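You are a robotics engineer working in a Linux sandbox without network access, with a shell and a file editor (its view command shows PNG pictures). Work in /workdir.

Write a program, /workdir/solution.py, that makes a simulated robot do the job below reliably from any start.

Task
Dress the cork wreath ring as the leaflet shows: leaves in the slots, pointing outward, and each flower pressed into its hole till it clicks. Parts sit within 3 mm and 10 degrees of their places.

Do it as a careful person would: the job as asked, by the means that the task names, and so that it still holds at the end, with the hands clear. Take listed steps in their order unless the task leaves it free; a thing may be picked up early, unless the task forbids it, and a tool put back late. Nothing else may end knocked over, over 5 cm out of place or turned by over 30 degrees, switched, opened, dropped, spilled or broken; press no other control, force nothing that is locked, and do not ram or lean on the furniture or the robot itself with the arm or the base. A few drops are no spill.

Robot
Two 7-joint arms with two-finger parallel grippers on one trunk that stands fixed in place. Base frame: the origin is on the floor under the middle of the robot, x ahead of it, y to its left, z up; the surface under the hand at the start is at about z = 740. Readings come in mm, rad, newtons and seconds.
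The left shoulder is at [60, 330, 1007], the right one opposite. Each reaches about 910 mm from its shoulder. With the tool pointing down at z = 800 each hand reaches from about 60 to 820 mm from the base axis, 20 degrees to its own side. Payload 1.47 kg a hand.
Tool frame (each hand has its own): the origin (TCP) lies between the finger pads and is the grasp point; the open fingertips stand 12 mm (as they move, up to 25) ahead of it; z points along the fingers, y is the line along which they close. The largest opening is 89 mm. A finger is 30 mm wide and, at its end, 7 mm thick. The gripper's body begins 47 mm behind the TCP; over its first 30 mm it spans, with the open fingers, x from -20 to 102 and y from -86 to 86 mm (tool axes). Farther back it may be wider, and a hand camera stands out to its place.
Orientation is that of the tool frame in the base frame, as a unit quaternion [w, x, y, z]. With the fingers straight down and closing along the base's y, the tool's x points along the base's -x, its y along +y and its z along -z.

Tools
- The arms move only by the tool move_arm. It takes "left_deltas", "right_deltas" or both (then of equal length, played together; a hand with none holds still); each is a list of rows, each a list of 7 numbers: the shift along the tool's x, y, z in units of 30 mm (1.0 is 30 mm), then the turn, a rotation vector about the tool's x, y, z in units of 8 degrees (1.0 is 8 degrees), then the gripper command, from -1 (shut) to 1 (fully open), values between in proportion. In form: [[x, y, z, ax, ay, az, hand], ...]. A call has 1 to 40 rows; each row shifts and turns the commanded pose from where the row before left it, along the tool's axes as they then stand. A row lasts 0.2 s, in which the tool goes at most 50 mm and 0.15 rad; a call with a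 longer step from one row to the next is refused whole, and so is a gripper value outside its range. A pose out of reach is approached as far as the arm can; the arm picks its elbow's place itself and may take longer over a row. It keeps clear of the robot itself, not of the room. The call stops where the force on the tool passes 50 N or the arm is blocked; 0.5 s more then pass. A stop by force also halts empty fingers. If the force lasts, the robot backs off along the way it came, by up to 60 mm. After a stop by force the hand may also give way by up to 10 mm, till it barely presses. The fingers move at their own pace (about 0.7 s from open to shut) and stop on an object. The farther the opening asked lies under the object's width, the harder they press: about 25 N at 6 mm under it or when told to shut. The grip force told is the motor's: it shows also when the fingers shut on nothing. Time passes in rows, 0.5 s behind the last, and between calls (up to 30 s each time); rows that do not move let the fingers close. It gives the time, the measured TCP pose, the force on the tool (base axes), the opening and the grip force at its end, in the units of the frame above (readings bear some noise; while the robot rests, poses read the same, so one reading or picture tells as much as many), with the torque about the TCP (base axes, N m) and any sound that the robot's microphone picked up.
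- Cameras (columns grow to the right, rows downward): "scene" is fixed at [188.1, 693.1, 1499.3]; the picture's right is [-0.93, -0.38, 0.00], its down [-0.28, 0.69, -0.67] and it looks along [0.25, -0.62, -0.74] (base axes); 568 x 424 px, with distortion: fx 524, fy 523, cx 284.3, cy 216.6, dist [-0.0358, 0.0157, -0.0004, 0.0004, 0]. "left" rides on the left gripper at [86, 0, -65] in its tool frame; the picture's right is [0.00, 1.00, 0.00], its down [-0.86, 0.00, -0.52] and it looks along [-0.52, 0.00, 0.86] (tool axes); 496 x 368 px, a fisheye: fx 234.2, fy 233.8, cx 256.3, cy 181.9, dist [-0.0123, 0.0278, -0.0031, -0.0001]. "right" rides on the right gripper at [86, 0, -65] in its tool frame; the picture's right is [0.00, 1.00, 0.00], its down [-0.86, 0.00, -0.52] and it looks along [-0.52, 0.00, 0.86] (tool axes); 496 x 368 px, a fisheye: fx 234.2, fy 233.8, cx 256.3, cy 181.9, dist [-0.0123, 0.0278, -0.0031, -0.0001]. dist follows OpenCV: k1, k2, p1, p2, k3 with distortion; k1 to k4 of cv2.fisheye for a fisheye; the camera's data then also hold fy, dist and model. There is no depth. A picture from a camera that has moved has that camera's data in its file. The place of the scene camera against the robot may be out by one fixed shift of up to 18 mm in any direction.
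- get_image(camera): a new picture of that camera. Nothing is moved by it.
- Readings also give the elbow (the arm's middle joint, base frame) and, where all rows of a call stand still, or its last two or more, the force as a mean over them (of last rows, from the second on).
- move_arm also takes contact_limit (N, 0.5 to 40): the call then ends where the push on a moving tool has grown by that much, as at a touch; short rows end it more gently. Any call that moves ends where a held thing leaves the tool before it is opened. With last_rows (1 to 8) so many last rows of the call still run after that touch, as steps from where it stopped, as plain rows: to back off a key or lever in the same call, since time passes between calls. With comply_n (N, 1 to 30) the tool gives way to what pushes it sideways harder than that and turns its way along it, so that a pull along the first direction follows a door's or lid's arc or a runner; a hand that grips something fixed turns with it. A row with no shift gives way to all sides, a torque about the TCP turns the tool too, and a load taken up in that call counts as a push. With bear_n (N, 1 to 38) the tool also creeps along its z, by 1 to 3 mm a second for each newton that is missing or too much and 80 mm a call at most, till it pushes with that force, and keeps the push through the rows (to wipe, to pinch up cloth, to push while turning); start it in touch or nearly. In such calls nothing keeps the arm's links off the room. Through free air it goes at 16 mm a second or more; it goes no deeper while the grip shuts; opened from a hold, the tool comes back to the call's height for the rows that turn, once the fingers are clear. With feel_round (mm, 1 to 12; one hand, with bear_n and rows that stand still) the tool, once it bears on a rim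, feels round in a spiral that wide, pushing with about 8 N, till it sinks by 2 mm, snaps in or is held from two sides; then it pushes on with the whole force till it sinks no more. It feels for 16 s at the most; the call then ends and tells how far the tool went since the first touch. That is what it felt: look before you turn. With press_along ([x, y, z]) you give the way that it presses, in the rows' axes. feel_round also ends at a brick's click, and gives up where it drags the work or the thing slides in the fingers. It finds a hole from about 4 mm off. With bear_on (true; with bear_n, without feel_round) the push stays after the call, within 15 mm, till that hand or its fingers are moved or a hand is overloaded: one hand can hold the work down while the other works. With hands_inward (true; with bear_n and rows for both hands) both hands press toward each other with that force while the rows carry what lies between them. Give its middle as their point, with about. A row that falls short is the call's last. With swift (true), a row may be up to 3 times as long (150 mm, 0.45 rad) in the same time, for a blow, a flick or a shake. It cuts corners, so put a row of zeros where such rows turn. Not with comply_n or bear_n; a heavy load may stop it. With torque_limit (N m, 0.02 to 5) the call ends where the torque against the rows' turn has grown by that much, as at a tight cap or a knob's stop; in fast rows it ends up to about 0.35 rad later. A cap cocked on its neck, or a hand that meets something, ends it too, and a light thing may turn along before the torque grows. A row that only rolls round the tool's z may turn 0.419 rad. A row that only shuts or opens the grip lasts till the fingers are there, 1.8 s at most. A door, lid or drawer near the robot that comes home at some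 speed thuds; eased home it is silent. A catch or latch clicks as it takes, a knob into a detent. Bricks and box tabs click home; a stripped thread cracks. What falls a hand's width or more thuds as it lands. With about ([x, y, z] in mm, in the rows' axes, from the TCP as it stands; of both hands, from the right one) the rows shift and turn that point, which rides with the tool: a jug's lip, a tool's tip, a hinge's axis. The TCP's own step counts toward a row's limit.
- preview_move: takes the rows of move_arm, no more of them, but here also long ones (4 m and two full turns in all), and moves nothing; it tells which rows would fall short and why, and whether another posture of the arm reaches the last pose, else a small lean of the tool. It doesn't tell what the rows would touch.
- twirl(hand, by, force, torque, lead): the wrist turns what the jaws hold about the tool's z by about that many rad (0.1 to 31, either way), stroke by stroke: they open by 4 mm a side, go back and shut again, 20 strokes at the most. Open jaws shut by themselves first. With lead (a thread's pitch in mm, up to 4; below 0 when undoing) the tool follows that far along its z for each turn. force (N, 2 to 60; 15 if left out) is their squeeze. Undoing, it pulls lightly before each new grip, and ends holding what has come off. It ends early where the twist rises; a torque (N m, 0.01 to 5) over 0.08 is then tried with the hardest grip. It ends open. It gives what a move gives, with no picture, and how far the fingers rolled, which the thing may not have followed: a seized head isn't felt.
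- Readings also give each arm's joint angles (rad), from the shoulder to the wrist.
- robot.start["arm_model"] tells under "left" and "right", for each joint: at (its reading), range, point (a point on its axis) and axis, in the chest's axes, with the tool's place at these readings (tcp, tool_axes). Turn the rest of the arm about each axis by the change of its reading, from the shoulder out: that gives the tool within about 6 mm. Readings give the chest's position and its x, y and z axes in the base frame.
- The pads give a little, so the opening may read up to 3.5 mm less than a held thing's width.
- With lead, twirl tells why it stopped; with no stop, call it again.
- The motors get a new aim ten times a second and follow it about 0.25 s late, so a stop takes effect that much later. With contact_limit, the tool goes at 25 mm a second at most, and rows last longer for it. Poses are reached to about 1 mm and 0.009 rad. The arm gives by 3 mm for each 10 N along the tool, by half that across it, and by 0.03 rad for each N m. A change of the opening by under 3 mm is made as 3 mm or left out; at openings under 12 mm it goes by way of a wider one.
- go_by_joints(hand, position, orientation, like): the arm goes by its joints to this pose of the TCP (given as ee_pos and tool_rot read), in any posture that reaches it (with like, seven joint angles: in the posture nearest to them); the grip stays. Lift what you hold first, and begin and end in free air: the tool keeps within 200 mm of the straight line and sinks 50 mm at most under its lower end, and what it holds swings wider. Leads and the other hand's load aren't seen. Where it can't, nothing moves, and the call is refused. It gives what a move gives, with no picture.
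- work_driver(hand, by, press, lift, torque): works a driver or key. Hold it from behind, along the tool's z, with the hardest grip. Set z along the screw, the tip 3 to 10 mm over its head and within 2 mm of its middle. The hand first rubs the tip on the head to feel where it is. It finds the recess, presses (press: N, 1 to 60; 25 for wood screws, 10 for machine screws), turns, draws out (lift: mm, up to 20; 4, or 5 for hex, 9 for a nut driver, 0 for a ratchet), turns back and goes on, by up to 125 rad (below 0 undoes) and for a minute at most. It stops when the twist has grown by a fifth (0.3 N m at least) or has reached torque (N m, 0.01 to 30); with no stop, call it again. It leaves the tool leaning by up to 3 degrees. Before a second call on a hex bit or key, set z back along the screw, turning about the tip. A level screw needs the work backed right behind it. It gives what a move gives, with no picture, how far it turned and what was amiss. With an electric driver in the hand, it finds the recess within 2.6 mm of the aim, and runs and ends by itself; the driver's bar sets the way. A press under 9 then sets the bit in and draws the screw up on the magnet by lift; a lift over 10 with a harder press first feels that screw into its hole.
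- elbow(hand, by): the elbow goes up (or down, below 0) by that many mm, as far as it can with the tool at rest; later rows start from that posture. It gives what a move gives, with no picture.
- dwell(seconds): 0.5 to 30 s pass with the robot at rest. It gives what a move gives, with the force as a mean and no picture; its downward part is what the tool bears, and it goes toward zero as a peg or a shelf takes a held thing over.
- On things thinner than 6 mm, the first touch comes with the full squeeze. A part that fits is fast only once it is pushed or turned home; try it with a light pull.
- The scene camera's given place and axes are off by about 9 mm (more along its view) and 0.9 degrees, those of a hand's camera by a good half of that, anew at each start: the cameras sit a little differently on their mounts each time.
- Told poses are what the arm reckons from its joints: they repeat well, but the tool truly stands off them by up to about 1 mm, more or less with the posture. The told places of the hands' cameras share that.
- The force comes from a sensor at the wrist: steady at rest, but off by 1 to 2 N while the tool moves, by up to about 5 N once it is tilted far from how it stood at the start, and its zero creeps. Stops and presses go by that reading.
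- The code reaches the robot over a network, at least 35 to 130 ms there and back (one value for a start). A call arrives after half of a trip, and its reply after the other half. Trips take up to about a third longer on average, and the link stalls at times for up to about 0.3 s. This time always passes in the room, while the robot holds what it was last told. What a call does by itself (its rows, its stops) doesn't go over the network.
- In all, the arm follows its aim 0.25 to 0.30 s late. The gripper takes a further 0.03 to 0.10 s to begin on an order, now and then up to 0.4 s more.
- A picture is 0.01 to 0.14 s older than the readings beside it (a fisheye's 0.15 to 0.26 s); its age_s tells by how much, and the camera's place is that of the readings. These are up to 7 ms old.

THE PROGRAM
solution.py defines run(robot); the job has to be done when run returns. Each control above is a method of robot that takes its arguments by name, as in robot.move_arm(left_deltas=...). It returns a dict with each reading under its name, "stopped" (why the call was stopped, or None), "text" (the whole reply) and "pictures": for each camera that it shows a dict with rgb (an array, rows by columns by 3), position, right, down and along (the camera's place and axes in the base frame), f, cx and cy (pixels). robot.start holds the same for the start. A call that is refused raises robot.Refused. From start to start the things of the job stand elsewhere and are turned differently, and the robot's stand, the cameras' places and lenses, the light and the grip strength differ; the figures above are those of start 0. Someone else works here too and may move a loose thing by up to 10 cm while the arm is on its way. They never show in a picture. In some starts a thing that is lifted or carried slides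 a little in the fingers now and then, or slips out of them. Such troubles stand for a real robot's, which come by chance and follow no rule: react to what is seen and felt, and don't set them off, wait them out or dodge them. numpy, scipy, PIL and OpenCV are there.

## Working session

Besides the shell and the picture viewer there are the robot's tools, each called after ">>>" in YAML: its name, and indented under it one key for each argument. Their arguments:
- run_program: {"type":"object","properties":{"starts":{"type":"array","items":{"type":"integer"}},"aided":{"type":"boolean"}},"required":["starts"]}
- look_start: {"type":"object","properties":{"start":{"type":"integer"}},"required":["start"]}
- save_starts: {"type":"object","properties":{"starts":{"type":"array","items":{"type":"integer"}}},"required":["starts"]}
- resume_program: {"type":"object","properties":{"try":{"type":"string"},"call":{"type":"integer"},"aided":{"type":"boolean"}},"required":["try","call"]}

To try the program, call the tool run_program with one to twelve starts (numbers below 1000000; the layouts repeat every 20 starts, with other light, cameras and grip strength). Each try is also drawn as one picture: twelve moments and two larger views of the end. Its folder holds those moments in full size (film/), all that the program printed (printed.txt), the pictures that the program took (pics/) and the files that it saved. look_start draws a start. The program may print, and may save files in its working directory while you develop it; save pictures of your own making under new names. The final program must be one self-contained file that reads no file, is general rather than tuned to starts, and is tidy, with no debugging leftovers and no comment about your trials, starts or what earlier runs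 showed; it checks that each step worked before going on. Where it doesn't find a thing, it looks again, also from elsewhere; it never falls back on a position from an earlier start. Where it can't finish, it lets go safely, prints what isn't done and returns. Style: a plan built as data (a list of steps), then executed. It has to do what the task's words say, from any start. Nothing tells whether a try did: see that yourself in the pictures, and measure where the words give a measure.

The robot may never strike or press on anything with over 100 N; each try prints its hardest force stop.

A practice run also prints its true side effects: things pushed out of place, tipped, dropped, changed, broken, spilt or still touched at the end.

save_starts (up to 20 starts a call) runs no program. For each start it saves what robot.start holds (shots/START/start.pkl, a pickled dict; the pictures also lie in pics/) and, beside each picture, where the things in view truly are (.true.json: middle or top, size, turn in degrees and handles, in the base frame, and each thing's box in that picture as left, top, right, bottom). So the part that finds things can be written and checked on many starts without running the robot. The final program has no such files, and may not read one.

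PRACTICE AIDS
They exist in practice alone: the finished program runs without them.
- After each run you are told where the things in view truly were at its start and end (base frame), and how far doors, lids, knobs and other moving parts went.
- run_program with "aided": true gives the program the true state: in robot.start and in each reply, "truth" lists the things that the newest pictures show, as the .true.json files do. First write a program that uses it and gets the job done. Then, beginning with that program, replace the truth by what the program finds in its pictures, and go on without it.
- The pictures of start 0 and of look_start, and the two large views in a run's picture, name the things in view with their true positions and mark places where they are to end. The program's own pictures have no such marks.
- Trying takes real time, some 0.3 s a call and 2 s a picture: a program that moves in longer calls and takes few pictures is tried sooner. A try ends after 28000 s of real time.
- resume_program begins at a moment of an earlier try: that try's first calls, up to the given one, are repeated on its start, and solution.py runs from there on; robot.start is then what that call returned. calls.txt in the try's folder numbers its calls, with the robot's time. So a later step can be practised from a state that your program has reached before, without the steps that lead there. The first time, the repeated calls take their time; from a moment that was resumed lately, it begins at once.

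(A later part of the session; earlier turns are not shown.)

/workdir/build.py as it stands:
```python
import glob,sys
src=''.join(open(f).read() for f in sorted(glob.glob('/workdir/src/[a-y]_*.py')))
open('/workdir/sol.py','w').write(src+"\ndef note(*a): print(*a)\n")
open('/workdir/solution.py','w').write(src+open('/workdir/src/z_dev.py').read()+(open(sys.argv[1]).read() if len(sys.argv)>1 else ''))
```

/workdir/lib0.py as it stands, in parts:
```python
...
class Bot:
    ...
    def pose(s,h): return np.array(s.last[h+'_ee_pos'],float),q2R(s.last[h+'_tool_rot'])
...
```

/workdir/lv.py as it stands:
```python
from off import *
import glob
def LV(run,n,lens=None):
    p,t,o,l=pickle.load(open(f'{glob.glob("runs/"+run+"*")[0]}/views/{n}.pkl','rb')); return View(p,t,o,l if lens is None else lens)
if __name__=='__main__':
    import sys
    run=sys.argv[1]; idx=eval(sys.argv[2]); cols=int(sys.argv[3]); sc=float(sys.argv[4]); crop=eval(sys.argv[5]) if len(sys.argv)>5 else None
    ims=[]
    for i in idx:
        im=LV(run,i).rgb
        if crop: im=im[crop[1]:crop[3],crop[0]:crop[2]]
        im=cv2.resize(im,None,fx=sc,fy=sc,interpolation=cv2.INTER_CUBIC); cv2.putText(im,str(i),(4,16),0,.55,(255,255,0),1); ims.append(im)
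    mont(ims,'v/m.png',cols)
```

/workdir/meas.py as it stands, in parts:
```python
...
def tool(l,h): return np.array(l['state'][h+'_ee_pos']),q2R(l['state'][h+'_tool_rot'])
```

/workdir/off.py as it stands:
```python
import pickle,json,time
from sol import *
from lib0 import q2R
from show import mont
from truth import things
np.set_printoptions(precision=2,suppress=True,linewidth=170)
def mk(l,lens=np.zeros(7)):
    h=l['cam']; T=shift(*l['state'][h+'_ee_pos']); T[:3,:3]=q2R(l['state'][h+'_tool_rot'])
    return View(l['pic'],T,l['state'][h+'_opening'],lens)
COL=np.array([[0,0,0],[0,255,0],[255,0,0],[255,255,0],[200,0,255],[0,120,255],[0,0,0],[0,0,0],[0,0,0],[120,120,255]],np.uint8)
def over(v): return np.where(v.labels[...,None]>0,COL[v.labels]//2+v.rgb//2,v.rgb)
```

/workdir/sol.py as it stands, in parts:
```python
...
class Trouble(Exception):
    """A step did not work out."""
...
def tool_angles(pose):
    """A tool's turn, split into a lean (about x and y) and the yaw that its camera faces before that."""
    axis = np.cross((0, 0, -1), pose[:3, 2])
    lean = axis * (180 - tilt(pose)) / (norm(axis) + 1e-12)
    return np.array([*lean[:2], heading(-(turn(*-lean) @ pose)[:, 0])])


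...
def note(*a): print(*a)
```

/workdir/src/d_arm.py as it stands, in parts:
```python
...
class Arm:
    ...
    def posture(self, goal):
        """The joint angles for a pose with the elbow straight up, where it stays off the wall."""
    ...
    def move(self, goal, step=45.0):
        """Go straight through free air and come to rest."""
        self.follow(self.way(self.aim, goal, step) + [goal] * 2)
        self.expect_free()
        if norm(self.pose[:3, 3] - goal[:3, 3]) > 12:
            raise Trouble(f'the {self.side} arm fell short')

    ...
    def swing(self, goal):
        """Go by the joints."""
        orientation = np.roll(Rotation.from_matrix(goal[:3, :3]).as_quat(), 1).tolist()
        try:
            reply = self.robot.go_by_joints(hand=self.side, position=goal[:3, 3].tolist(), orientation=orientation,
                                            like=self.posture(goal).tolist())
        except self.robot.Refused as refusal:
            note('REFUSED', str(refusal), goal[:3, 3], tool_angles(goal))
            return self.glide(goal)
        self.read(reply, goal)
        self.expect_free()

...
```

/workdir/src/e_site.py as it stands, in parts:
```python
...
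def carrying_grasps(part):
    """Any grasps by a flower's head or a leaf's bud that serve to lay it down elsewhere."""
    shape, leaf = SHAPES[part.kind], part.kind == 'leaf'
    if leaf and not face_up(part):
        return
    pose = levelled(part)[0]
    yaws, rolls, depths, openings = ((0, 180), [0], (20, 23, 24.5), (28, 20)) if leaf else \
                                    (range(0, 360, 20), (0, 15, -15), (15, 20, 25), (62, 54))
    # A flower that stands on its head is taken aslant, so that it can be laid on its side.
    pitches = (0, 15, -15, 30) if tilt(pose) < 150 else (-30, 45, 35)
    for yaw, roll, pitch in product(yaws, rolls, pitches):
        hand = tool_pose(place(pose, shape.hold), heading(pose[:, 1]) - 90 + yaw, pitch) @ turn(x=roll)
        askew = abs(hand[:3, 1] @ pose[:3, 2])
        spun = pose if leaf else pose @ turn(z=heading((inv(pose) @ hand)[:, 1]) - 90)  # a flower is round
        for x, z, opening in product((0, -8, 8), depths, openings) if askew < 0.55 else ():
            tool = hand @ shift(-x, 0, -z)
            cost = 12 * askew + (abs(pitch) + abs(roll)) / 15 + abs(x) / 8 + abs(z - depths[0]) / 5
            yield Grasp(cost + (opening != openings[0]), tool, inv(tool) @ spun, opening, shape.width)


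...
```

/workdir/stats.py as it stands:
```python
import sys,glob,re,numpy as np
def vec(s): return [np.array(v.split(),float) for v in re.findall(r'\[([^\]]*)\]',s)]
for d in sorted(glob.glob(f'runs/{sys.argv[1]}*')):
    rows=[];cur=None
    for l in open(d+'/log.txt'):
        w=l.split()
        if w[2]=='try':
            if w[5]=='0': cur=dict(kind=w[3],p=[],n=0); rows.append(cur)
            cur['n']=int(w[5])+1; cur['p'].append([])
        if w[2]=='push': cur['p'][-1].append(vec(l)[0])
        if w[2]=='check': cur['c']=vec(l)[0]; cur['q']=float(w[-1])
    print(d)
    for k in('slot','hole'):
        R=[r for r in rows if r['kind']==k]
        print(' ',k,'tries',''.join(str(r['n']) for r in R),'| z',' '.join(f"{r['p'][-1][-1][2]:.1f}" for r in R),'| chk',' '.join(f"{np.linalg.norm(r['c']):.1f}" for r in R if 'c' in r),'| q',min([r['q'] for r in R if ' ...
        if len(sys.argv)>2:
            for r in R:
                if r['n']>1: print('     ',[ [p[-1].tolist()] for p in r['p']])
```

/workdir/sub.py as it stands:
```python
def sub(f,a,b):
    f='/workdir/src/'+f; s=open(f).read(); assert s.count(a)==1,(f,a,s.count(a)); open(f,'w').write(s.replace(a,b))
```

>>> run_program:
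  starts: [90,96,80,81,83,88,89,91,92,98,102,114]
  aided: true

```text
start 90: the program ran to its end; ended at 1303 s after 868 calls; force stops 0; side effects: none; picture: runs/026_start90/film.png
truly, at the start (base frame, mm): cork wreath ring middle [511.0, 22.0, 757.0], turned -171.0 degrees; leaf pick middle [400.0, 397.0, 759.0], turned 6.0 degrees; leaf pick middle [415.0, 293.0, 759.0], turned -90.0 degrees; leaf pick middle [423.0, 499.0, 747.0], turned 43.0 degrees; leaf pick middle [475.0, 293.0, 759.0], turned -90.0 degrees; leaf pick middle [535.0, 400.0, 759.0], turned -90.0 degrees; leaf pick middle [535.0, 293.0, 759.0], turned -90.0 degrees; leaf pick middle [632.0, 415.0, 754.0], turned -107.0 degrees; leaf pick middle [610.0, 281.0, 759.0], turned 166.0 degrees; paper rose middle [358.0, -345.0, 765.0], turned -109.0 degrees; paper poppy middle [638.0, -203.0, 756.0], turned -102.0 degrees; paper dahlia middle [380.0, -466.0, 765.0], turned -130.0 degrees; paper poppy middle [463.0, -467.0, 765.0], turned 48.0 degrees; paper rose middle [355.0, -250.0, 765.0], turned 161.0 degrees; paper dahlia middle [505.0, -300.0, 769.0], turned 110.0 degrees; paper poppy middle [582.0, -443.0, 765.0], turned 89.0 degrees
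truly, at the end (base frame, mm): cork wreath ring middle [512.0, 25.0, 757.0], turned -172.0 degrees; leaf pick middle [612.0, 122.0, 765.0], turned 45.0 degrees; leaf pick middle [574.0, -101.0, 765.0], turned -64.0 degrees; leaf pick middle [373.0, 4.0, 765.0], turned -172.0 degrees; leaf pick middle [636.0, -41.0, 765.0], turned -27.0 degrees; leaf pick middle [387.0, 89.0, 765.0], turned 152.0 degrees; leaf pick middle [488.0, -114.0, 765.0], turned -100.0 degrees; leaf pick middle [411.0, -74.0, 765.0], turned -135.0 degrees; leaf pick middle [651.0, 44.0, 765.0], turned 7.0 degrees; paper rose middle [526.0, -71.0, 775.0], turned -109.0 degrees; paper poppy middle [467.0, -61.0, 775.0], turned 37.0 degrees; paper dahlia middle [425.0, -19.0, 775.0], turned 26.0 degrees; paper poppy middle [607.0, 8.0, 775.0], turned -26.0 degrees; paper rose middle [444.0, 94.0, 775.0], turned -159.0 degrees; paper dahlia middle [599.0, 68.0, 775.0], turned 80.0 degrees; paper poppy middle [416.0, 41.0, 775.0], turned -165.0 degrees
put: the left arm did not get through: stopped in row 5 (left hand): the held thing left the tool; the commanded pose is now the measured one
The wreath is dressed.

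start 96: the program ran to its end; ended at 1341 s after 902 calls; force stops 0; side effects: none; picture: runs/026_start96/film.png
truly, at the start (base frame, mm): cork wreath ring middle [491.0, -34.0, 757.0], turned -19.0 degrees; leaf pick middle [407.0, 339.0, 759.0], turned -90.0 degrees; leaf pick middle [406.0, 232.0, 759.0], turned -90.0 degrees; leaf pick middle [654.0, 335.0, 747.0], turned -103.0 degrees; leaf pick middle [452.0, 451.0, 747.0], turned 98.0 degrees; leaf pick middle [527.0, 339.0, 759.0], turned -90.0 degrees; leaf pick middle [526.0, 232.0, 759.0], turned -90.0 degrees; leaf pick middle [587.0, 338.0, 759.0], turned -90.0 degrees; leaf pick middle [616.0, 255.0, 754.0], turned -137.0 degrees; paper rose middle [367.0, -386.0, 756.0], turned 98.0 degrees; paper poppy middle [575.0, -261.0, 769.0], turned -50.0 degrees; paper dahlia middle [634.0, -419.0, 756.0], turned 79.0 degrees; paper poppy middle [500.0, -411.0, 769.0], turned 30.0 degrees; paper rose middle [367.0, -315.0, 756.0], turned 30.0 degrees; paper dahlia middle [500.0, -336.0, 769.0], turned 110.0 degrees; paper poppy middle [619.0, -511.0, 765.0], turned 179.0 degrees
truly, at the end (base frame, mm): cork wreath ring middle [492.0, -30.0, 757.0], turned -20.0 degrees; leaf pick middle [578.0, 81.0, 765.0], turned 52.0 degrees; leaf pick middle [627.0, 9.0, 765.0], turned 16.0 degrees; leaf pick middle [360.0, 18.0, 765.0], turned 161.0 degrees; leaf pick middle [357.0, -69.0, 765.0], turned -164.0 degrees; leaf pick middle [497.0, 110.0, 765.0], turned 88.0 degrees; leaf pick middle [624.0, -77.0, 765.0], turned -20.0 degrees; leaf pick middle [571.0, -146.0, 765.0], turned -56.0 degrees; leaf pick middle [414.0, 86.0, 765.0], turned 124.0 degrees; paper rose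 middle [519.0, -123.0, 775.0], turned 109.0 degrees; paper poppy middle [573.0, 25.0, 775.0], turned 49.0 degrees; paper dahlia middle [395.0, -26.0, 775.0], turned -8.0 degrees; paper poppy middle [569.0, -89.0, 775.0], turned 102.0 degrees; paper rose middle [412.0, -84.0, 775.0], turned 150.0 degrees; paper dahlia middle [589.0, -33.0, 775.0], turned -174.0 degrees; paper poppy middle [416.0, 30.0, 775.0], turned -74.0 degrees
The wreath is dressed.

start 80: the program ran to its end; ended at 1370 s after 892 calls; force stops 0; side effects: none; picture: runs/026_start80/film.png
truly, at the start (base frame, mm): cork wreath ring middle [405.0, -29.0, 757.0], turned -19.0 degrees; leaf pick middle [315.0, 350.0, 759.0], turned -90.0 degrees; leaf pick middle [293.0, 219.0, 759.0], turned -46.0 degrees; leaf pick middle [517.0, 406.0, 754.0], turned -70.0 degrees; leaf pick middle [375.0, 243.0, 759.0], turned -90.0 degrees; leaf pick middle [435.0, 350.0, 759.0], turned -90.0 degrees; leaf pick middle [435.0, 243.0, 759.0], turned -90.0 degrees; leaf pick middle [568.0, 266.0, 751.0], turned -89.0 degrees; leaf pick middle [510.0, 233.0, 759.0], turned -177.0 degrees; paper rose middle [276.0, -360.0, 765.0], turned 29.0 degrees; paper poppy middle [538.0, -252.0, 756.0], turned 81.0 degrees; paper dahlia middle [387.0, -512.0, 765.0], turned 149.0 degrees; paper poppy middle [273.0, -518.0, 765.0], turned -143.0 degrees; paper rose middle [273.0, -258.0, 756.0], turned -140.0 degrees; paper dahlia middle [405.0, -350.0, 769.0], turned 110.0 degrees; paper poppy middle [480.0, -425.0, 769.0], turned 150.0 degrees
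truly, at the end (base frame, mm): cork wreath ring middle [407.0, -24.0, 757.0], turned -19.0 degrees; leaf pick middle [539.0, -69.0, 765.0], turned -19.0 degrees; leaf pick middle [326.0, 91.0, 765.0], turned 125.0 degrees; leaf pick middle [487.0, -138.0, 765.0], turned -55.0 degrees; leaf pick middle [541.0, 18.0, 765.0], turned 17.0 degrees; leaf pick middle [491.0, 89.0, 765.0], turned 53.0 degrees; leaf pick middle [409.0, 116.0, 765.0], turned 90.0 degrees; leaf pick middle [272.0, -65.0, 765.0], turned -163.0 degrees; leaf pick middle [274.0, 21.0, 765.0], turned 161.0 degrees; paper rose middle [435.0, -116.0, 775.0], turned 51.0 degrees; paper poppy middle [484.0, -82.0, 775.0], turned -62.0 degrees; paper dahlia middle [310.0, -22.0, 775.0], turned -82.0 degrees; paper poppy middle [329.0, 34.0, 775.0], turned -35.0 degrees; paper rose middle [328.0, -80.0, 775.0], turned 1.0 degrees; paper dahlia middle [378.0, 69.0, 775.0], turned 136.0 degrees; paper poppy middle [486.0, 32.0, 775.0], turned -80.0 degrees
put: the fingers did not shut on the leaf as they should
The wreath is dressed.

start 81: the program ran to its end; ended at 1444 s after 947 calls; force stops 0; side effects: none; picture: runs/026_start81/film.png
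truly, at the start (base frame, mm): cork wreath ring middle [413.0, 34.0, 757.0], turned -97.0 degrees; leaf pick middle [296.0, 386.0, 759.0], turned 25.0 degrees; leaf pick middle [309.0, 282.0, 759.0], turned -92.0 degrees; leaf pick middle [264.0, 483.0, 747.0], turned 159.0 degrees; leaf pick middle [553.0, 467.0, 747.0], turned 7.0 degrees; leaf pick middle [433.0, 384.0, 759.0], turned -92.0 degrees; leaf pick middle [429.0, 278.0, 759.0], turned -92.0 degrees; leaf pick middle [493.0, 382.0, 759.0], turned -92.0 degrees; leaf pick middle [489.0, 275.0, 759.0], turned -92.0 degrees; paper rose middle [286.0, -466.0, 765.0], turned 82.0 degrees; paper poppy middle [496.0, -198.0, 769.0], turned -42.0 degrees; paper dahlia middle [385.0, -446.0, 765.0], turned -87.0 degrees; paper poppy middle [442.0, -356.0, 769.0], turned 38.0 degrees; paper rose middle [293.0, -373.0, 762.0], turned 97.0 degrees; paper dahlia middle [432.0, -282.0, 769.0], turned 118.0 degrees; paper poppy middle [476.0, -443.0, 765.0], turned -75.0 degrees
truly, at the end (base frame, mm): cork wreath ring middle [415.0, 38.0, 757.0], turned -96.0 degrees; leaf pick middle [484.0, -84.0, 765.0], turned -60.0 degrees; leaf pick middle [345.0, 160.0, 765.0], turned 120.0 degrees; leaf pick middle [320.0, -66.0, 765.0], turned -132.0 degrees; leaf pick middle [400.0, -102.0, 765.0], turned -97.0 degrees; leaf pick middle [543.0, -20.0, 765.0], turned -24.0 degrees; leaf pick middle [552.0, 66.0, 765.0], turned 11.0 degrees; leaf pick middle [430.0, 177.0, 765.0], turned 84.0 degrees; leaf pick middle [509.0, 142.0, 765.0], turned 48.0 degrees; paper rose middle [343.0, 103.0, 775.0], turned -47.0 degrees; paper poppy middle [487.0, -27.0, 775.0], turned 10.0 degrees; paper dahlia middle [435.0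, -57.0, 775.0], turned -72.0 degrees; paper poppy middle [455.0, 126.0, 775.0], turned 55.0 degrees; paper rose middle [331.0, -10.0, 775.0], turned -94.0 degrees; paper dahlia middle [395.0, 133.0, 775.0], turned 139.0 degrees; paper poppy middle [375.0, -51.0, 775.0], turned -94.0 degrees
put: the rose is no longer where it was
The wreath is dressed.

start 83: the program ran to its end; ended at 1248 s after 847 calls; force stops 0; side effects: none; picture: runs/026_start83/film.png
truly, at the start (base frame, mm): cork wreath ring middle [456.0, -20.0, 757.0], turned 24.0 degrees; leaf pick middle [365.0, 350.0, 759.0], turned -90.0 degrees; leaf pick middle [365.0, 243.0, 759.0], turned -90.0 degrees; leaf pick middle [425.0, 389.0, 759.0], turned -48.0 degrees; leaf pick middle [298.0, 330.0, 747.0], turned -128.0 degrees; leaf pick middle [485.0, 350.0, 759.0], turned -90.0 degrees; leaf pick middle [485.0, 243.0, 759.0], turned -90.0 degrees; leaf pick middle [574.0, 315.0, 754.0], turned 154.0 degrees; leaf pick middle [545.0, 243.0, 759.0], turned -90.0 degrees; paper rose middle [311.0, -491.0, 765.0], turned -87.0 degrees; paper poppy middle [583.0, -359.0, 756.0], turned 29.0 degrees; paper dahlia middle [321.0, -405.0, 756.0], turned -117.0 degrees; paper poppy middle [455.0, -425.0, 769.0], turned 30.0 degrees; paper rose middle [380.0, -275.0, 769.0], turned 70.0 degrees; paper dahlia middle [402.0, -509.0, 765.0], turned -103.0 degrees; paper poppy middle [530.0, -425.0, 769.0], turned 150.0 degrees
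truly, at the end (base frame, mm): cork wreath ring middle [458.0, -20.0, 757.0], turned 23.0 degrees; leaf pick middle [444.0, 120.0, 765.0], turned 96.0 degrees; leaf pick middle [594.0, -50.0, 765.0], turned -13.0 degrees; leaf pick middle [321.0, 11.0, 765.0], turned 167.0 degrees; leaf pick middle [328.0, -75.0, 765.0], turned -157.0 degrees; leaf pick middle [365.0, 86.0, 765.0], turned 132.0 degrees; leaf pick middle [529.0, 101.0, 765.0], turned 60.0 degrees; leaf pick middle [386.0, -140.0, 765.0], turned -121.0 degrees; leaf pick middle [586.0, 36.0, 765.0], turned 23.0 degrees; paper rose middle [419.0, 69.0, 775.0], turned -24.0 degrees; paper poppy middle [361.0, -29.0, 775.0], turned -7.0 degrees; paper dahlia middle [385.0, -84.0, 775.0], turned 167.0 degrees; paper poppy middle [554.0, -11.0, 775.0], turned 131.0 degrees; paper rose middle [541.0, -69.0, 775.0], turned 95.0 degrees; paper dahlia middle [374.0, 30.0, 775.0], turned -5.0 degrees; paper poppy middle [479.0, 75.0, 775.0], turned 162.0 degrees
The wreath is dressed.

start 88: the program ran to its end; ended at 1140 s after 748 calls; force stops 0; side effects: none; picture: runs/026_start88/film.png
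truly, at the start (base frame, mm): cork wreath ring middle [458.0, 58.0, 757.0], turned 9.0 degrees; leaf pick middle [320.0, 434.0, 759.0], turned -91.0 degrees; leaf pick middle [318.0, 327.0, 759.0], turned -91.0 degrees; leaf pick middle [507.0, 525.0, 747.0], turned -2.0 degrees; leaf pick middle [361.0, 523.0, 747.0], turned -20.0 degrees; leaf pick middle [440.0, 432.0, 759.0], turned -91.0 degrees; leaf pick middle [438.0, 325.0, 759.0], turned -91.0 degrees; leaf pick middle [500.0, 431.0, 759.0], turned -91.0 degrees; leaf pick middle [498.0, 324.0, 759.0], turned -91.0 degrees; paper rose middle [360.0, -357.0, 765.0], turned 21.0 degrees; paper poppy middle [499.0, -167.0, 769.0], turned -55.0 degrees; paper dahlia middle [520.0, -408.0, 765.0], turned -80.0 degrees; paper poppy middle [255.0, -298.0, 765.0], turned 111.0 degrees; paper rose middle [350.0, -153.0, 769.0], turned 65.0 degrees; paper dahlia middle [417.0, -234.0, 769.0], turned 105.0 degrees; paper poppy middle [485.0, -316.0, 769.0], turned 145.0 degrees
truly, at the end (base frame, mm): cork wreath ring middle [459.0, 59.0, 757.0], turned 9.0 degrees; leaf pick middle [334.0, 122.0, 765.0], turned 153.0 degrees; leaf pick middle [584.0, -5.0, 765.0], turned -27.0 degrees; leaf pick middle [360.0, -41.0, 765.0], turned -135.0 degrees; leaf pick middle [320.0, 37.0, 765.0], turned -171.0 degrees; leaf pick middle [481.0, 197.0, 765.0], turned 81.0 degrees; leaf pick middle [395.0, 183.0, 765.0], turned 117.0 degrees; leaf pick middle [597.0, 81.0, 765.0], turned 9.0 degrees; leaf pick middle [558.0, 158.0, 765.0], turned 45.0 degrees; paper rose middle [415.0, -28.0, 775.0], turned -17.0 degrees; paper poppy middle [555.0, 44.0, 775.0], turned -161.0 degrees; paper dahlia middle [373.0, 15.0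, 775.0], turned 92.0 degrees; paper poppy middle [363.0, 74.0, 775.0], turned -173.0 degrees; paper rose middle [443.0, 155.0, 775.0], turned -146.0 degrees; paper dahlia middle [390.0, 127.0, 775.0], turned 145.0 degrees; paper poppy middle [503.0, 145.0, 775.0], turned -82.0 degrees
The wreath is dressed.

start 89: the program ran to its end; ended at 1132 s after 766 calls; force stops 0; side effects: none; picture: runs/026_start89/film.png
truly, at the start (base frame, mm): cork wreath ring middle [523.0, 90.0, 757.0], turned -174.0 degrees; leaf pick middle [365.0, 450.0, 759.0], turned -90.0 degrees; leaf pick middle [365.0, 343.0, 759.0], turned -90.0 degrees; leaf pick middle [297.0, 504.0, 747.0], turned 132.0 degrees; leaf pick middle [425.0, 343.0, 759.0], turned -90.0 degrees; leaf pick middle [485.0, 450.0, 759.0], turned -90.0 degrees; leaf pick middle [485.0, 343.0, 759.0], turned -90.0 degrees; leaf pick middle [573.0, 467.0, 754.0], turned -140.0 degrees; leaf pick middle [615.0, 286.0, 751.0], turned -95.0 degrees; paper rose middle [322.0, -287.0, 765.0], turned 12.0 degrees; paper poppy middle [467.0, -411.0, 765.0], turned -122.0 degrees; paper dahlia middle [426.0, -245.0, 769.0], turned 0.0 degrees; paper poppy middle [512.0, -306.0, 769.0], turned 40.0 degrees; paper rose middle [413.0, -171.0, 769.0], turned 80.0 degrees; paper dahlia middle [500.0, -232.0, 769.0], turned 120.0 degrees; paper poppy middle [560.0, -389.0, 765.0], turned 117.0 degrees
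truly, at the end (base frame, mm): cork wreath ring middle [499.0, 68.0, 757.0], turned -175.0 degrees; leaf pick middle [604.0, 160.0, 765.0], turned 41.0 degrees; leaf pick middle [638.0, 82.0, 765.0], turned 6.0 degrees; leaf pick middle [468.0, -69.0, 765.0], turned -102.0 degrees; leaf pick middle [378.0, 140.0, 765.0], turned 149.0 degrees; leaf pick middle [620.0, -3.0, 765.0], turned -30.0 degrees; leaf pick middle [555.0, -60.0, 765.0], turned -66.0 degrees; leaf pick middle [359.0, 55.0, 765.0], turned -173.0 degrees; leaf pick middle [393.0, -25.0, 765.0], turned -139.0 degrees; paper rose middle [508.0, -29.0, 775.0], turned -7.0 degrees; paper poppy middle [449.0, -15.0, 775.0], turned -147.0 degrees; paper dahlia middle [588.0, 106.0, 775.0], turned -71.0 degrees; paper poppy middle [593.0, 47.0, 775.0], turned -21.0 degrees; paper rose middle [548.0, 151.0, 775.0], turned 174.0 degrees; paper dahlia middle [563.0, -5.0, 775.0], turned -23.0 degrees; paper poppy middle [404.0, 89.0, 775.0], turned -165.0 degrees
The wreath is dressed.

start 91: the program ran to its end; ended at 1285 s after 874 calls; force stops 0; side effects: none; picture: runs/026_start91/film.png
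truly, at the start (base frame, mm): cork wreath ring middle [454.0, 134.0, 757.0], turned -87.0 degrees; leaf pick middle [309.0, 494.0, 759.0], turned -92.0 degrees; leaf pick middle [306.0, 387.0, 759.0], turned -92.0 degrees; leaf pick middle [524.0, 575.0, 747.0], turned -6.0 degrees; leaf pick middle [428.0, 558.0, 747.0], turned 10.0 degrees; leaf pick middle [429.0, 490.0, 759.0], turned -92.0 degrees; leaf pick middle [426.0, 383.0, 759.0], turned -92.0 degrees; leaf pick middle [489.0, 489.0, 759.0], turned -92.0 degrees; leaf pick middle [486.0, 382.0, 759.0], turned -92.0 degrees; paper rose middle [394.0, -343.0, 765.0], turned 81.0 degrees; paper poppy middle [480.0, -125.0, 769.0], turned -50.0 degrees; paper dahlia middle [271.0, -209.0, 756.0], turned -76.0 degrees; paper poppy middle [255.0, -288.0, 765.0], turned -177.0 degrees; paper rose middle [319.0, -333.0, 756.0], turned 173.0 degrees; paper dahlia middle [405.0, -200.0, 769.0], turned 110.0 degrees; paper poppy middle [488.0, -340.0, 765.0], turned 72.0 degrees
truly, at the end (base frame, mm): cork wreath ring middle [438.0, 113.0, 757.0], turned -87.0 degrees; leaf pick middle [351.0, 224.0, 765.0], turned 129.0 degrees; leaf pick middle [526.0, 4.0, 765.0], turned -51.0 degrees; leaf pick middle [444.0, -27.0, 765.0], turned -88.0 degrees; leaf pick middle [360.0, -3.0, 765.0], turned -124.0 degrees; leaf pick middle [569.0, 163.0, 765.0], turned 21.0 degrees; leaf pick middle [516.0, 231.0, 765.0], turned 57.0 degrees; leaf pick middle [432.0, 254.0, 765.0], turned 92.0 degrees; leaf pick middle [573.0, 77.0, 765.0], turned -15.0 degrees; paper rose middle [357.0, 167.0, 775.0], turned -54.0 degrees; paper poppy middle [464.0, 207.0, 775.0], turned 76.0 degrees; paper dahlia middle [472.0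, 23.0, 775.0], turned -65.0 degrees; paper poppy middle [519.0, 60.0, 775.0], turned 70.0 degrees; paper rose middle [362.0, 53.0, 775.0], turned -147.0 degrees; paper dahlia middle [514.0, 174.0, 775.0], turned 68.0 degrees; paper poppy middle [412.0, 20.0, 775.0], turned 47.0 degrees
The wreath is dressed.

start 92: the program ran to its end; ended at 1287 s after 828 calls; force stops 0; side effects: none; picture: runs/026_start92/film.png
truly, at the start (base frame, mm): cork wreath ring middle [563.0, -22.0, 757.0], turned 57.0 degrees; leaf pick middle [449.0, 351.0, 759.0], turned 7.0 degrees; leaf pick middle [465.0, 243.0, 759.0], turned -90.0 degrees; leaf pick middle [525.0, 350.0, 759.0], turned -90.0 degrees; leaf pick middle [718.0, 390.0, 747.0], turned 44.0 degrees; leaf pick middle [585.0, 350.0, 759.0], turned -90.0 degrees; leaf pick middle [585.0, 243.0, 759.0], turned -90.0 degrees; leaf pick middle [645.0, 350.0, 759.0], turned -90.0 degrees; leaf pick middle [645.0, 243.0, 759.0], turned -90.0 degrees; paper rose middle [655.0, -475.0, 765.0], turned 27.0 degrees; paper poppy middle [654.0, -270.0, 769.0], turned -51.0 degrees; paper dahlia middle [502.0, -342.0, 769.0], turned -11.0 degrees; paper poppy middle [577.0, -343.0, 769.0], turned 173.0 degrees; paper rose middle [504.0, -267.0, 769.0], turned 69.0 degrees; paper dahlia middle [411.0, -321.0, 765.0], turned -6.0 degrees; paper poppy middle [466.0, -503.0, 765.0], turned 77.0 degrees
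truly, at the end (base frame, mm): cork wreath ring middle [550.0, -31.0, 757.0], turned 58.0 degrees; leaf pick middle [680.0, 22.0, 765.0], turned 23.0 degrees; leaf pick middle [414.0, 2.0, 765.0], turned 166.0 degrees; leaf pick middle [540.0, 109.0, 765.0], turned 94.0 degrees; leaf pick middle [420.0, -84.0, 765.0], turned -158.0 degrees; leaf pick middle [477.0, -151.0, 765.0], turned -121.0 degrees; leaf pick middle [460.0, 76.0, 765.0], turned 130.0 degrees; leaf pick middle [561.0, -171.0, 765.0], turned -86.0 degrees; leaf pick middle [624.0, 88.0, 765.0], turned 58.0 degrees; paper rose middle [468.0, 20.0, 775.0], turned 52.0 degrees; paper poppy middle [514.0, 59.0, 775.0], turned 95.0 degrees; paper dahlia middle [574.0, 63.0, 775.0], turned 143.0 degrees; paper poppy middle [625.0, 31.0, 775.0], turned -68.0 degrees; paper rose middle [587.0, -121.0, 775.0], turned 51.0 degrees; paper dahlia middle [454.0, -38.0, 775.0], turned 98.0 degrees; paper poppy middle [476.0, -94.0, 775.0], turned 46.0 degrees
put: the left arm fell short
The wreath is dressed.

start 98: the program ran to its end; ended at 1203 s after 818 calls; force stops 0; side effects: none; picture: runs/026_start98/film.png
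truly, at the start (base frame, mm): cork wreath ring middle [464.0, 45.0, 757.0], turned -74.0 degrees; leaf pick middle [299.0, 455.0, 751.0], turned 80.0 degrees; leaf pick middle [365.0, 343.0, 759.0], turned -90.0 degrees; leaf pick middle [618.0, 277.0, 747.0], turned -36.0 degrees; leaf pick middle [503.0, 541.0, 747.0], turned 23.0 degrees; leaf pick middle [485.0, 450.0, 759.0], turned -90.0 degrees; leaf pick middle [485.0, 343.0, 759.0], turned -90.0 degrees; leaf pick middle [545.0, 450.0, 759.0], turned -90.0 degrees; leaf pick middle [545.0, 343.0, 759.0], turned -90.0 degrees; paper rose middle [322.0, -328.0, 756.0], turned 99.0 degrees; paper poppy middle [530.0, -175.0, 769.0], turned -50.0 degrees; paper dahlia middle [380.0, -250.0, 769.0], turned -10.0 degrees; paper poppy middle [491.0, -385.0, 765.0], turned -85.0 degrees; paper rose middle [380.0, -175.0, 769.0], turned 70.0 degrees; paper dahlia middle [455.0, -250.0, 769.0], turned 110.0 degrees; paper poppy middle [364.0, -419.0, 765.0], turned -30.0 degrees
truly, at the end (base frame, mm): cork wreath ring middle [466.0, 47.0, 757.0], turned -72.0 degrees; leaf pick middle [423.0, -88.0, 765.0], turned -107.0 degrees; leaf pick middle [580.0, -35.0, 765.0], turned -36.0 degrees; leaf pick middle [352.0, 128.0, 765.0], turned 144.0 degrees; leaf pick middle [510.0, -86.0, 765.0], turned -72.0 degrees; leaf pick middle [508.0, 180.0, 765.0], turned 73.0 degrees; leaf pick middle [579.0, 130.0, 765.0], turned 36.0 degrees; leaf pick middle [606.0, 48.0, 765.0], turned 0.0 degrees; leaf pick middle [422.0, 180.0, 765.0], turned 109.0 degrees; paper rose middle [409.0, -32.0, 775.0], turned 59.0 degrees; paper poppy middle [465.0, 144.0, 775.0], turned 105.0 degrees; paper dahlia middle [408.0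, 125.0, 775.0], turned 23.0 degrees; paper poppy middle [558.0, 17.0, 775.0], turned -22.0 degrees; paper rose middle [373.0, 76.0, 775.0], turned 34.0 degrees; paper dahlia middle [523.0, -31.0, 775.0], turned 121.0 degrees; paper poppy middle [467.0, -50.0, 775.0], turned -24.0 degrees
The wreath is dressed.

start 102: the program ran to its end; ended at 1183 s after 790 calls; force stops 0; side effects: none; picture: runs/026_start102/film.png
truly, at the start (base frame, mm): cork wreath ring middle [574.0, 136.0, 757.0], turned -176.0 degrees; leaf pick middle [398.0, 481.0, 759.0], turned -86.0 degrees; leaf pick middle [406.0, 374.0, 759.0], turned -86.0 degrees; leaf pick middle [670.0, 549.0, 747.0], turned 23.0 degrees; leaf pick middle [466.0, 378.0, 759.0], turned -86.0 degrees; leaf pick middle [518.0, 489.0, 759.0], turned -86.0 degrees; leaf pick middle [526.0, 382.0, 759.0], turned -86.0 degrees; leaf pick middle [578.0, 493.0, 759.0], turned -86.0 degrees; leaf pick middle [585.0, 386.0, 759.0], turned -86.0 degrees; paper rose middle [404.0, -350.0, 765.0], turned 47.0 degrees; paper poppy middle [400.0, -257.0, 765.0], turned -2.0 degrees; paper dahlia middle [444.0, -178.0, 769.0], turned -7.0 degrees; paper poppy middle [522.0, -250.0, 769.0], turned 33.0 degrees; paper rose middle [368.0, -96.0, 765.0], turned -155.0 degrees; paper dahlia middle [519.0, -175.0, 769.0], turned 113.0 degrees; paper poppy middle [510.0, -359.0, 765.0], turned -141.0 degrees
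truly, at the end (base frame, mm): cork wreath ring middle [459.0, 93.0, 757.0], turned -178.0 degrees; leaf pick middle [318.0, 89.0, 765.0], turned -179.0 degrees; leaf pick middle [421.0, -42.0, 765.0], turned -104.0 degrees; leaf pick middle [348.0, 6.0, 765.0], turned -141.0 degrees; leaf pick middle [508.0, -38.0, 765.0], turned -67.0 degrees; leaf pick middle [599.0, 99.0, 765.0], turned 3.0 degrees; leaf pick middle [343.0, 172.0, 765.0], turned 145.0 degrees; leaf pick middle [576.0, 16.0, 765.0], turned -31.0 degrees; leaf pick middle [570.0, 179.0, 765.0], turned 36.0 degrees; paper rose middle [399.0, 170.0, 775.0], turned -106.0 degrees; paper poppy middle [404.0, 13.0, 775.0], turned -60.0 degrees; paper dahlia middle [550.0, 126.0, 775.0], turned -82.0 degrees; paper poppy middle [552.0, 67.0, 775.0], turned -33.0 degrees; paper rose middle [462.0, -4.0, 775.0], turned 167.0 degrees; paper dahlia middle [518.0, 17.0, 775.0], turned 139.0 degrees; paper poppy middle [366.0, 120.0, 775.0], turned -52.0 degrees
The wreath is dressed.

start 114: the program ran to its end; ended at 1334 s after 892 calls; force stops 0; side effects: none; picture: runs/026_start114/film.png
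truly, at the start (base frame, mm): cork wreath ring middle [439.0, 124.0, 757.0], turned 174.0 degrees; leaf pick middle [357.0, 492.0, 759.0], turned -92.0 degrees; leaf pick middle [353.0, 385.0, 759.0], turned -92.0 degrees; leaf pick middle [314.0, 579.0, 747.0], turned 166.0 degrees; leaf pick middle [412.0, 383.0, 759.0], turned -92.0 degrees; leaf pick middle [477.0, 487.0, 759.0], turned -92.0 degrees; leaf pick middle [472.0, 380.0, 759.0], turned -92.0 degrees; leaf pick middle [575.0, 573.0, 747.0], turned 133.0 degrees; leaf pick middle [599.0, 426.0, 751.0], turned 104.0 degrees; paper rose middle [346.0, -247.0, 765.0], turned 86.0 degrees; paper poppy middle [554.0, -107.0, 769.0], turned -53.0 degrees; paper dahlia middle [393.0, -355.0, 765.0], turned -54.0 degrees; paper poppy middle [474.0, -342.0, 765.0], turned -31.0 degrees; paper rose middle [404.0, -100.0, 769.0], turned 67.0 degrees; paper dahlia middle [476.0, -178.0, 769.0], turned 107.0 degrees; paper poppy middle [311.0, -174.0, 765.0], turned -31.0 degrees
truly, at the end (base frame, mm): cork wreath ring middle [425.0, 107.0, 757.0], turned 171.0 degrees; leaf pick middle [286.0, 129.0, 765.0], turned 171.0 degrees; leaf pick middle [525.0, 9.0, 765.0], turned -44.0 degrees; leaf pick middle [301.0, 43.0, 765.0], turned -153.0 degrees; leaf pick middle [564.0, 87.0, 765.0], turned -8.0 degrees; leaf pick middle [326.0, 206.0, 765.0], turned 135.0 degrees; leaf pick middle [550.0, 172.0, 765.0], turned 28.0 degrees; leaf pick middle [448.0, -31.0, 765.0], turned -81.0 degrees; leaf pick middle [362.0, -18.0, 765.0], turned -116.0 degrees; paper rose middle [411.0, 11.0, 775.0], turned 53.0 degrees; paper poppy middle [512.0, 64.0, 775.0], turned 173.0 degrees; paper dahlia middle [329.0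, 92.0, 775.0], turned 56.0 degrees; paper poppy middle [357.0, 38.0, 775.0], turned 41.0 degrees; paper rose middle [381.0, 194.0, 775.0], turned -125.0 degrees; paper dahlia middle [470.0, 21.0, 775.0], turned 122.0 degrees; paper poppy middle [339.0, 151.0, 775.0], turned 13.0 degrees
put: the poppy is no longer where it was
The wreath is dressed.
```

```bash
cd /workdir; grep -h -B6 -A3 -m1 TROUBLE runs/026_start92/log.txt runs/026_start80/log.txt | cut -c1-140; grep -c -E 'REFUSED' runs/026*/log.txt | grep -v ':0'; grep -c UNSEEN runs/026*/log.txt | grep -v ':0'; cat runs/026*/exc.txt; cat runs/026*/stops.txt | cut -c1-200; python3 stats.py 026 | grep tries | awk '{printf "%s ", $3}'; grep -h laid runs/026*/log.txt | awk '{printf "%s ", $NF}'
```

```text
149s p24   push 3 [-1.3 0.7 -0.1] [0.2 -0.2 0.5] False
151s p24   push 6 [-1.0 0.6 -0.2] [0.1 -0.1 0.4] False
154s p25 held [-0.5 -0.4 -0.1] [-0.0 1.0 -0.0]
154s p25 try slot 1 1
163s p25   push 3 [0.4 0.2 -13.1] [-0.1 -0.1 0.3] False
166s p26 check [0.9 0.2 0.0] [0.0 -0.0 0.3] 0.99
167s p26 TROUBLE put the left arm fell short 
177s p27 ring [564.7 -22.5] -33.46
224s p37 board [555.0 290.0] 0.00 0.81
224s p37 board [577.5 -342.5] -1.50 0.77
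--
490s p59 check [0.9 -0.3 0.0] [-0.0 -0.0 -0.5] 0.99
491s p59 detour [467.3 -113.7 870.2] [675.5 251.1 870.0]
505s p62 part leaf [567.2 292.5 753.4] 172.20 -0.03 -89.61 0.90 None
516s p65 part leaf [534.3 236.1 758.6] 0.12 0.00 -175.96 0.96 None
523s p66 still 0.98 [-0.0 0.0 -176.0] 4.08
527s p66 grip 25.80 [0.6 1.2 0.2] [0.2 0.1 -0.1]
528s p66 TROUBLE put the fingers did not shut on the leaf as they should 
536s p67 ring [404.3 -26.6] -108.82
587s p77 board [402.5 292.5] 0.00 0.77
587s p77 board [405.0 -347.5] 0.00 0.77
runs/026_start81/log.txt:1
runs/026_start83/log.txt:1
runs/026_start92/log.txt:1
runs/026_start114/log.txt:1
runs/026_start81/log.txt:2
runs/026_start83/log.txt:1
494s stopped in row 5 (left hand): the held thing left the tool; the commanded pose is now the measured one | ['heard: thud']
11431313 112111111 11211111 312113121 11112132 111211111 21213111 111111111 11112311 111312112 11112131 111111111 11111111 111111211 11112211 112123111 11213111 111111113 21131211 111225111 11111131 111333111 11121311 111112132 -0.79 0.28 -0.66 0.68 -0.08 -1.38 -4.95 -1.28 -1.62 -0.30 -4.79 -0.58 -1.03 -2.81 -0.17 cat: 'runs/026*/exc.txt': No such file or directory
```

```bash
cd /workdir; grep -h -B3 -A2 REFUSED runs/026*/log.txt | cut -c1-140; grep -E ' 1(6[3-9]|7[0-3])\.[0-9] s' runs/026_start92/calls.txt; python3 - <<'E'
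from lv import *
v=LV('026_start92',26); print(v.tool[:3,3],tool_angles(v.tool))
E
python3 lv.py 026_start80 "[63,64,65,66]" 4 0.8; grep -A14 -m1 TROUBLE runs/026_start80/log.txt | cut -c1-150 | tail -10
```

```text
660s p75 grip 4.40 [-0.4 0.5 0.2] [0.0 -0.3 -0.7]
688s p76 pass (1.61 -0.38 -1.12 2.28 0.55 0.72 -3.04) (0.34 -0.24 0.09 2.33 0.97 0.93 2.39) 4.40 
693s p77 passed [-0.2 -0.5 -0.3] 14.10 [-0.9 0.2 1.2] [1.4 0.1 -0.2] 
721s p77 REFUSED it found no way there; nothing moved [347.4 -32.7 895.0] [-0.0 0.0 -133.1]
727s p78 held [0.1 -0.1 0.5] [-0.0 -4.0 -1.0]
727s p78 try slot 1 0
--
589s p72 grip 4.20 [0.5 -1.0 1.7] [0.2 0.3 0.1]
617s p73 pass (1.92 -0.34 -1.38 2.17 0.54 0.71 -3.02) (0.21 -0.20 0.12 2.29 0.96 1.00 2.34) 4.20 
623s p74 passed [-0.1 -0.8 -0.4] 14.10 [-2.1 1.8 1.3] [1.0 0.0 -0.8] 
648s p74 REFUSED it found no way there; nothing moved [371.2 -57.4 895.0] [-0.0 0.0 -155.6]
654s p75 held [1.6 -1.0 0.8] [-0.1 -6.0 -1.0]
654s p75 try slot 7 0
--
114s p22 part leaf [425.3 348.3 757.9] 0.57 0.01 6.82 0.99 (1.38 [0.0 -0.2 6.8])
120s p23 still 0.98 [0.0 -0.2 6.8] 1.38
126s p23 grip 14.00 [0.0 -0.2 0.2] [-0.0 -0.1 -0.3]
137s p23 REFUSED it found no way there; nothing moved [649.3 9.6 895.0] [0.0 -0.0 20.7]
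143s p24 held [0.4 -0.2 0.2] [-0.0 -2.0 -0.5]
143s p24 try slot 1 0
104 163.0 s move_arm
105 164.0 s move_arm
106 165.7 s move_arm
107 165.7 s get_image
108 167.3 s move_arm
109 168.2 s move_arm
110 169.0 s move_arm
111 169.9 s move_arm
112 171.2 s move_arm
[664.2  16.1 844.1] [-0.39  0.86 21.09]
607s p80 part leaf [533.8 236.7 758.2] 1.28 -0.00 -177.88 0.99 (5.82 [0.5 -12.7 -177.9])
613s p81 still 1.00 [0.5 -12.7 -177.9] 5.82
616s p81 grip 14.40 [1.0 1.6 -0.4] [0.1 -0.2 0.2]
632s p82 held [1.9 -1.4 -0.1] [-0.0 1.0 1.5]
632s p82 try slot 7 0
638s p82   push 3 [-0.2 0.4 -1.3] [0.6 1.2 -0.1] False
639s p82   push 6 [1.0 0.0 -2.4] [0.0 1.2 0.2] False
641s p82   push 6 [0.8 -0.1 -2.3] [0.5 1.4 0.3] False
644s p83 held [0.4 0.2 0.0] [-0.0 0.0 -0.5]
644s p83 try slot 7 1
```

View /workdir/v/m.png

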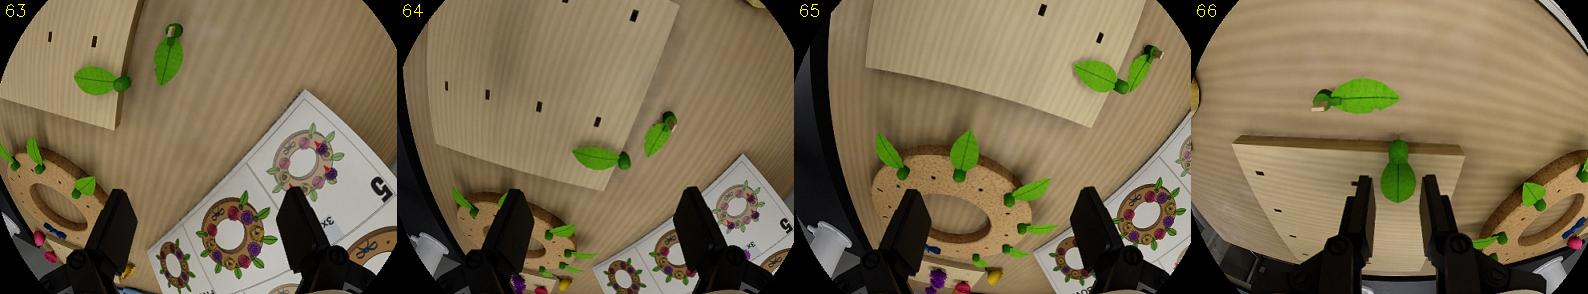

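```bash
cd /workdir; cat > e1.py <<'E'
from sub import sub
sub('e_site.py','''        for x, z, opening in product((0, -8, 8), depths, openings) if askew < 0.55 else ():
''','''        sideways = ((8, 4) if yaw else (-8, -4)) if leaf else (0, -8, 8)  # clear of a leaf's blade
        for x, z, opening in product(sideways, depths, openings) if askew < 0.55 else ():
''')
sub('e_site.py','''(abs(pitch) + abs(roll)) / 15 + abs(x) / 8 + abs(z - depths[0]) / 5''','''(abs(pitch) + abs(roll)) / 15 + abs(x - sideways[0]) / 8 + abs(z - depths[0]) / 5''')
sub('d_arm.py','''note('REFUSED', str(refusal), goal[:3, 3], tool_angles(goal))''','''note('REFUSED', str(refusal), goal[:3, 3], tool_angles(goal), self.pose[:3, 3], list(self.joints), list(self.posture(goal)))''')
sub('d_arm.py','''            raise Trouble(f'the {self.side} arm fell short')''','''            note('SHORT', goal[:3, 3], tool_angles(goal), self.pose[:3, 3], list(self.joints), list(self.posture(goal)))
            raise Trouble(f'the {self.side} arm fell short')''')
E
python3 e1.py; python3 build.py; grep -h -A2 'part leaf.* None' runs/02[0256]*/log.txt | grep ' grip ' | awk '{printf "%s ", $4}'
```

```text
3.20 4.00 4.00 2.80 3.10 2.90 4.00 2.90 14.00 4.00 14.00 3.50 3.90 2.80 2.80 3.10 2.70 3.20 3.20 2.80 3.10 4.10 4.00 4.00 3.70 2.90 2.90 3.10 4.00 4.00 2.90 2.90 2.80 25.80 3.00 14.10 4.40 14.10 4.20 2.70 4.00 14.00 2.80 
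```

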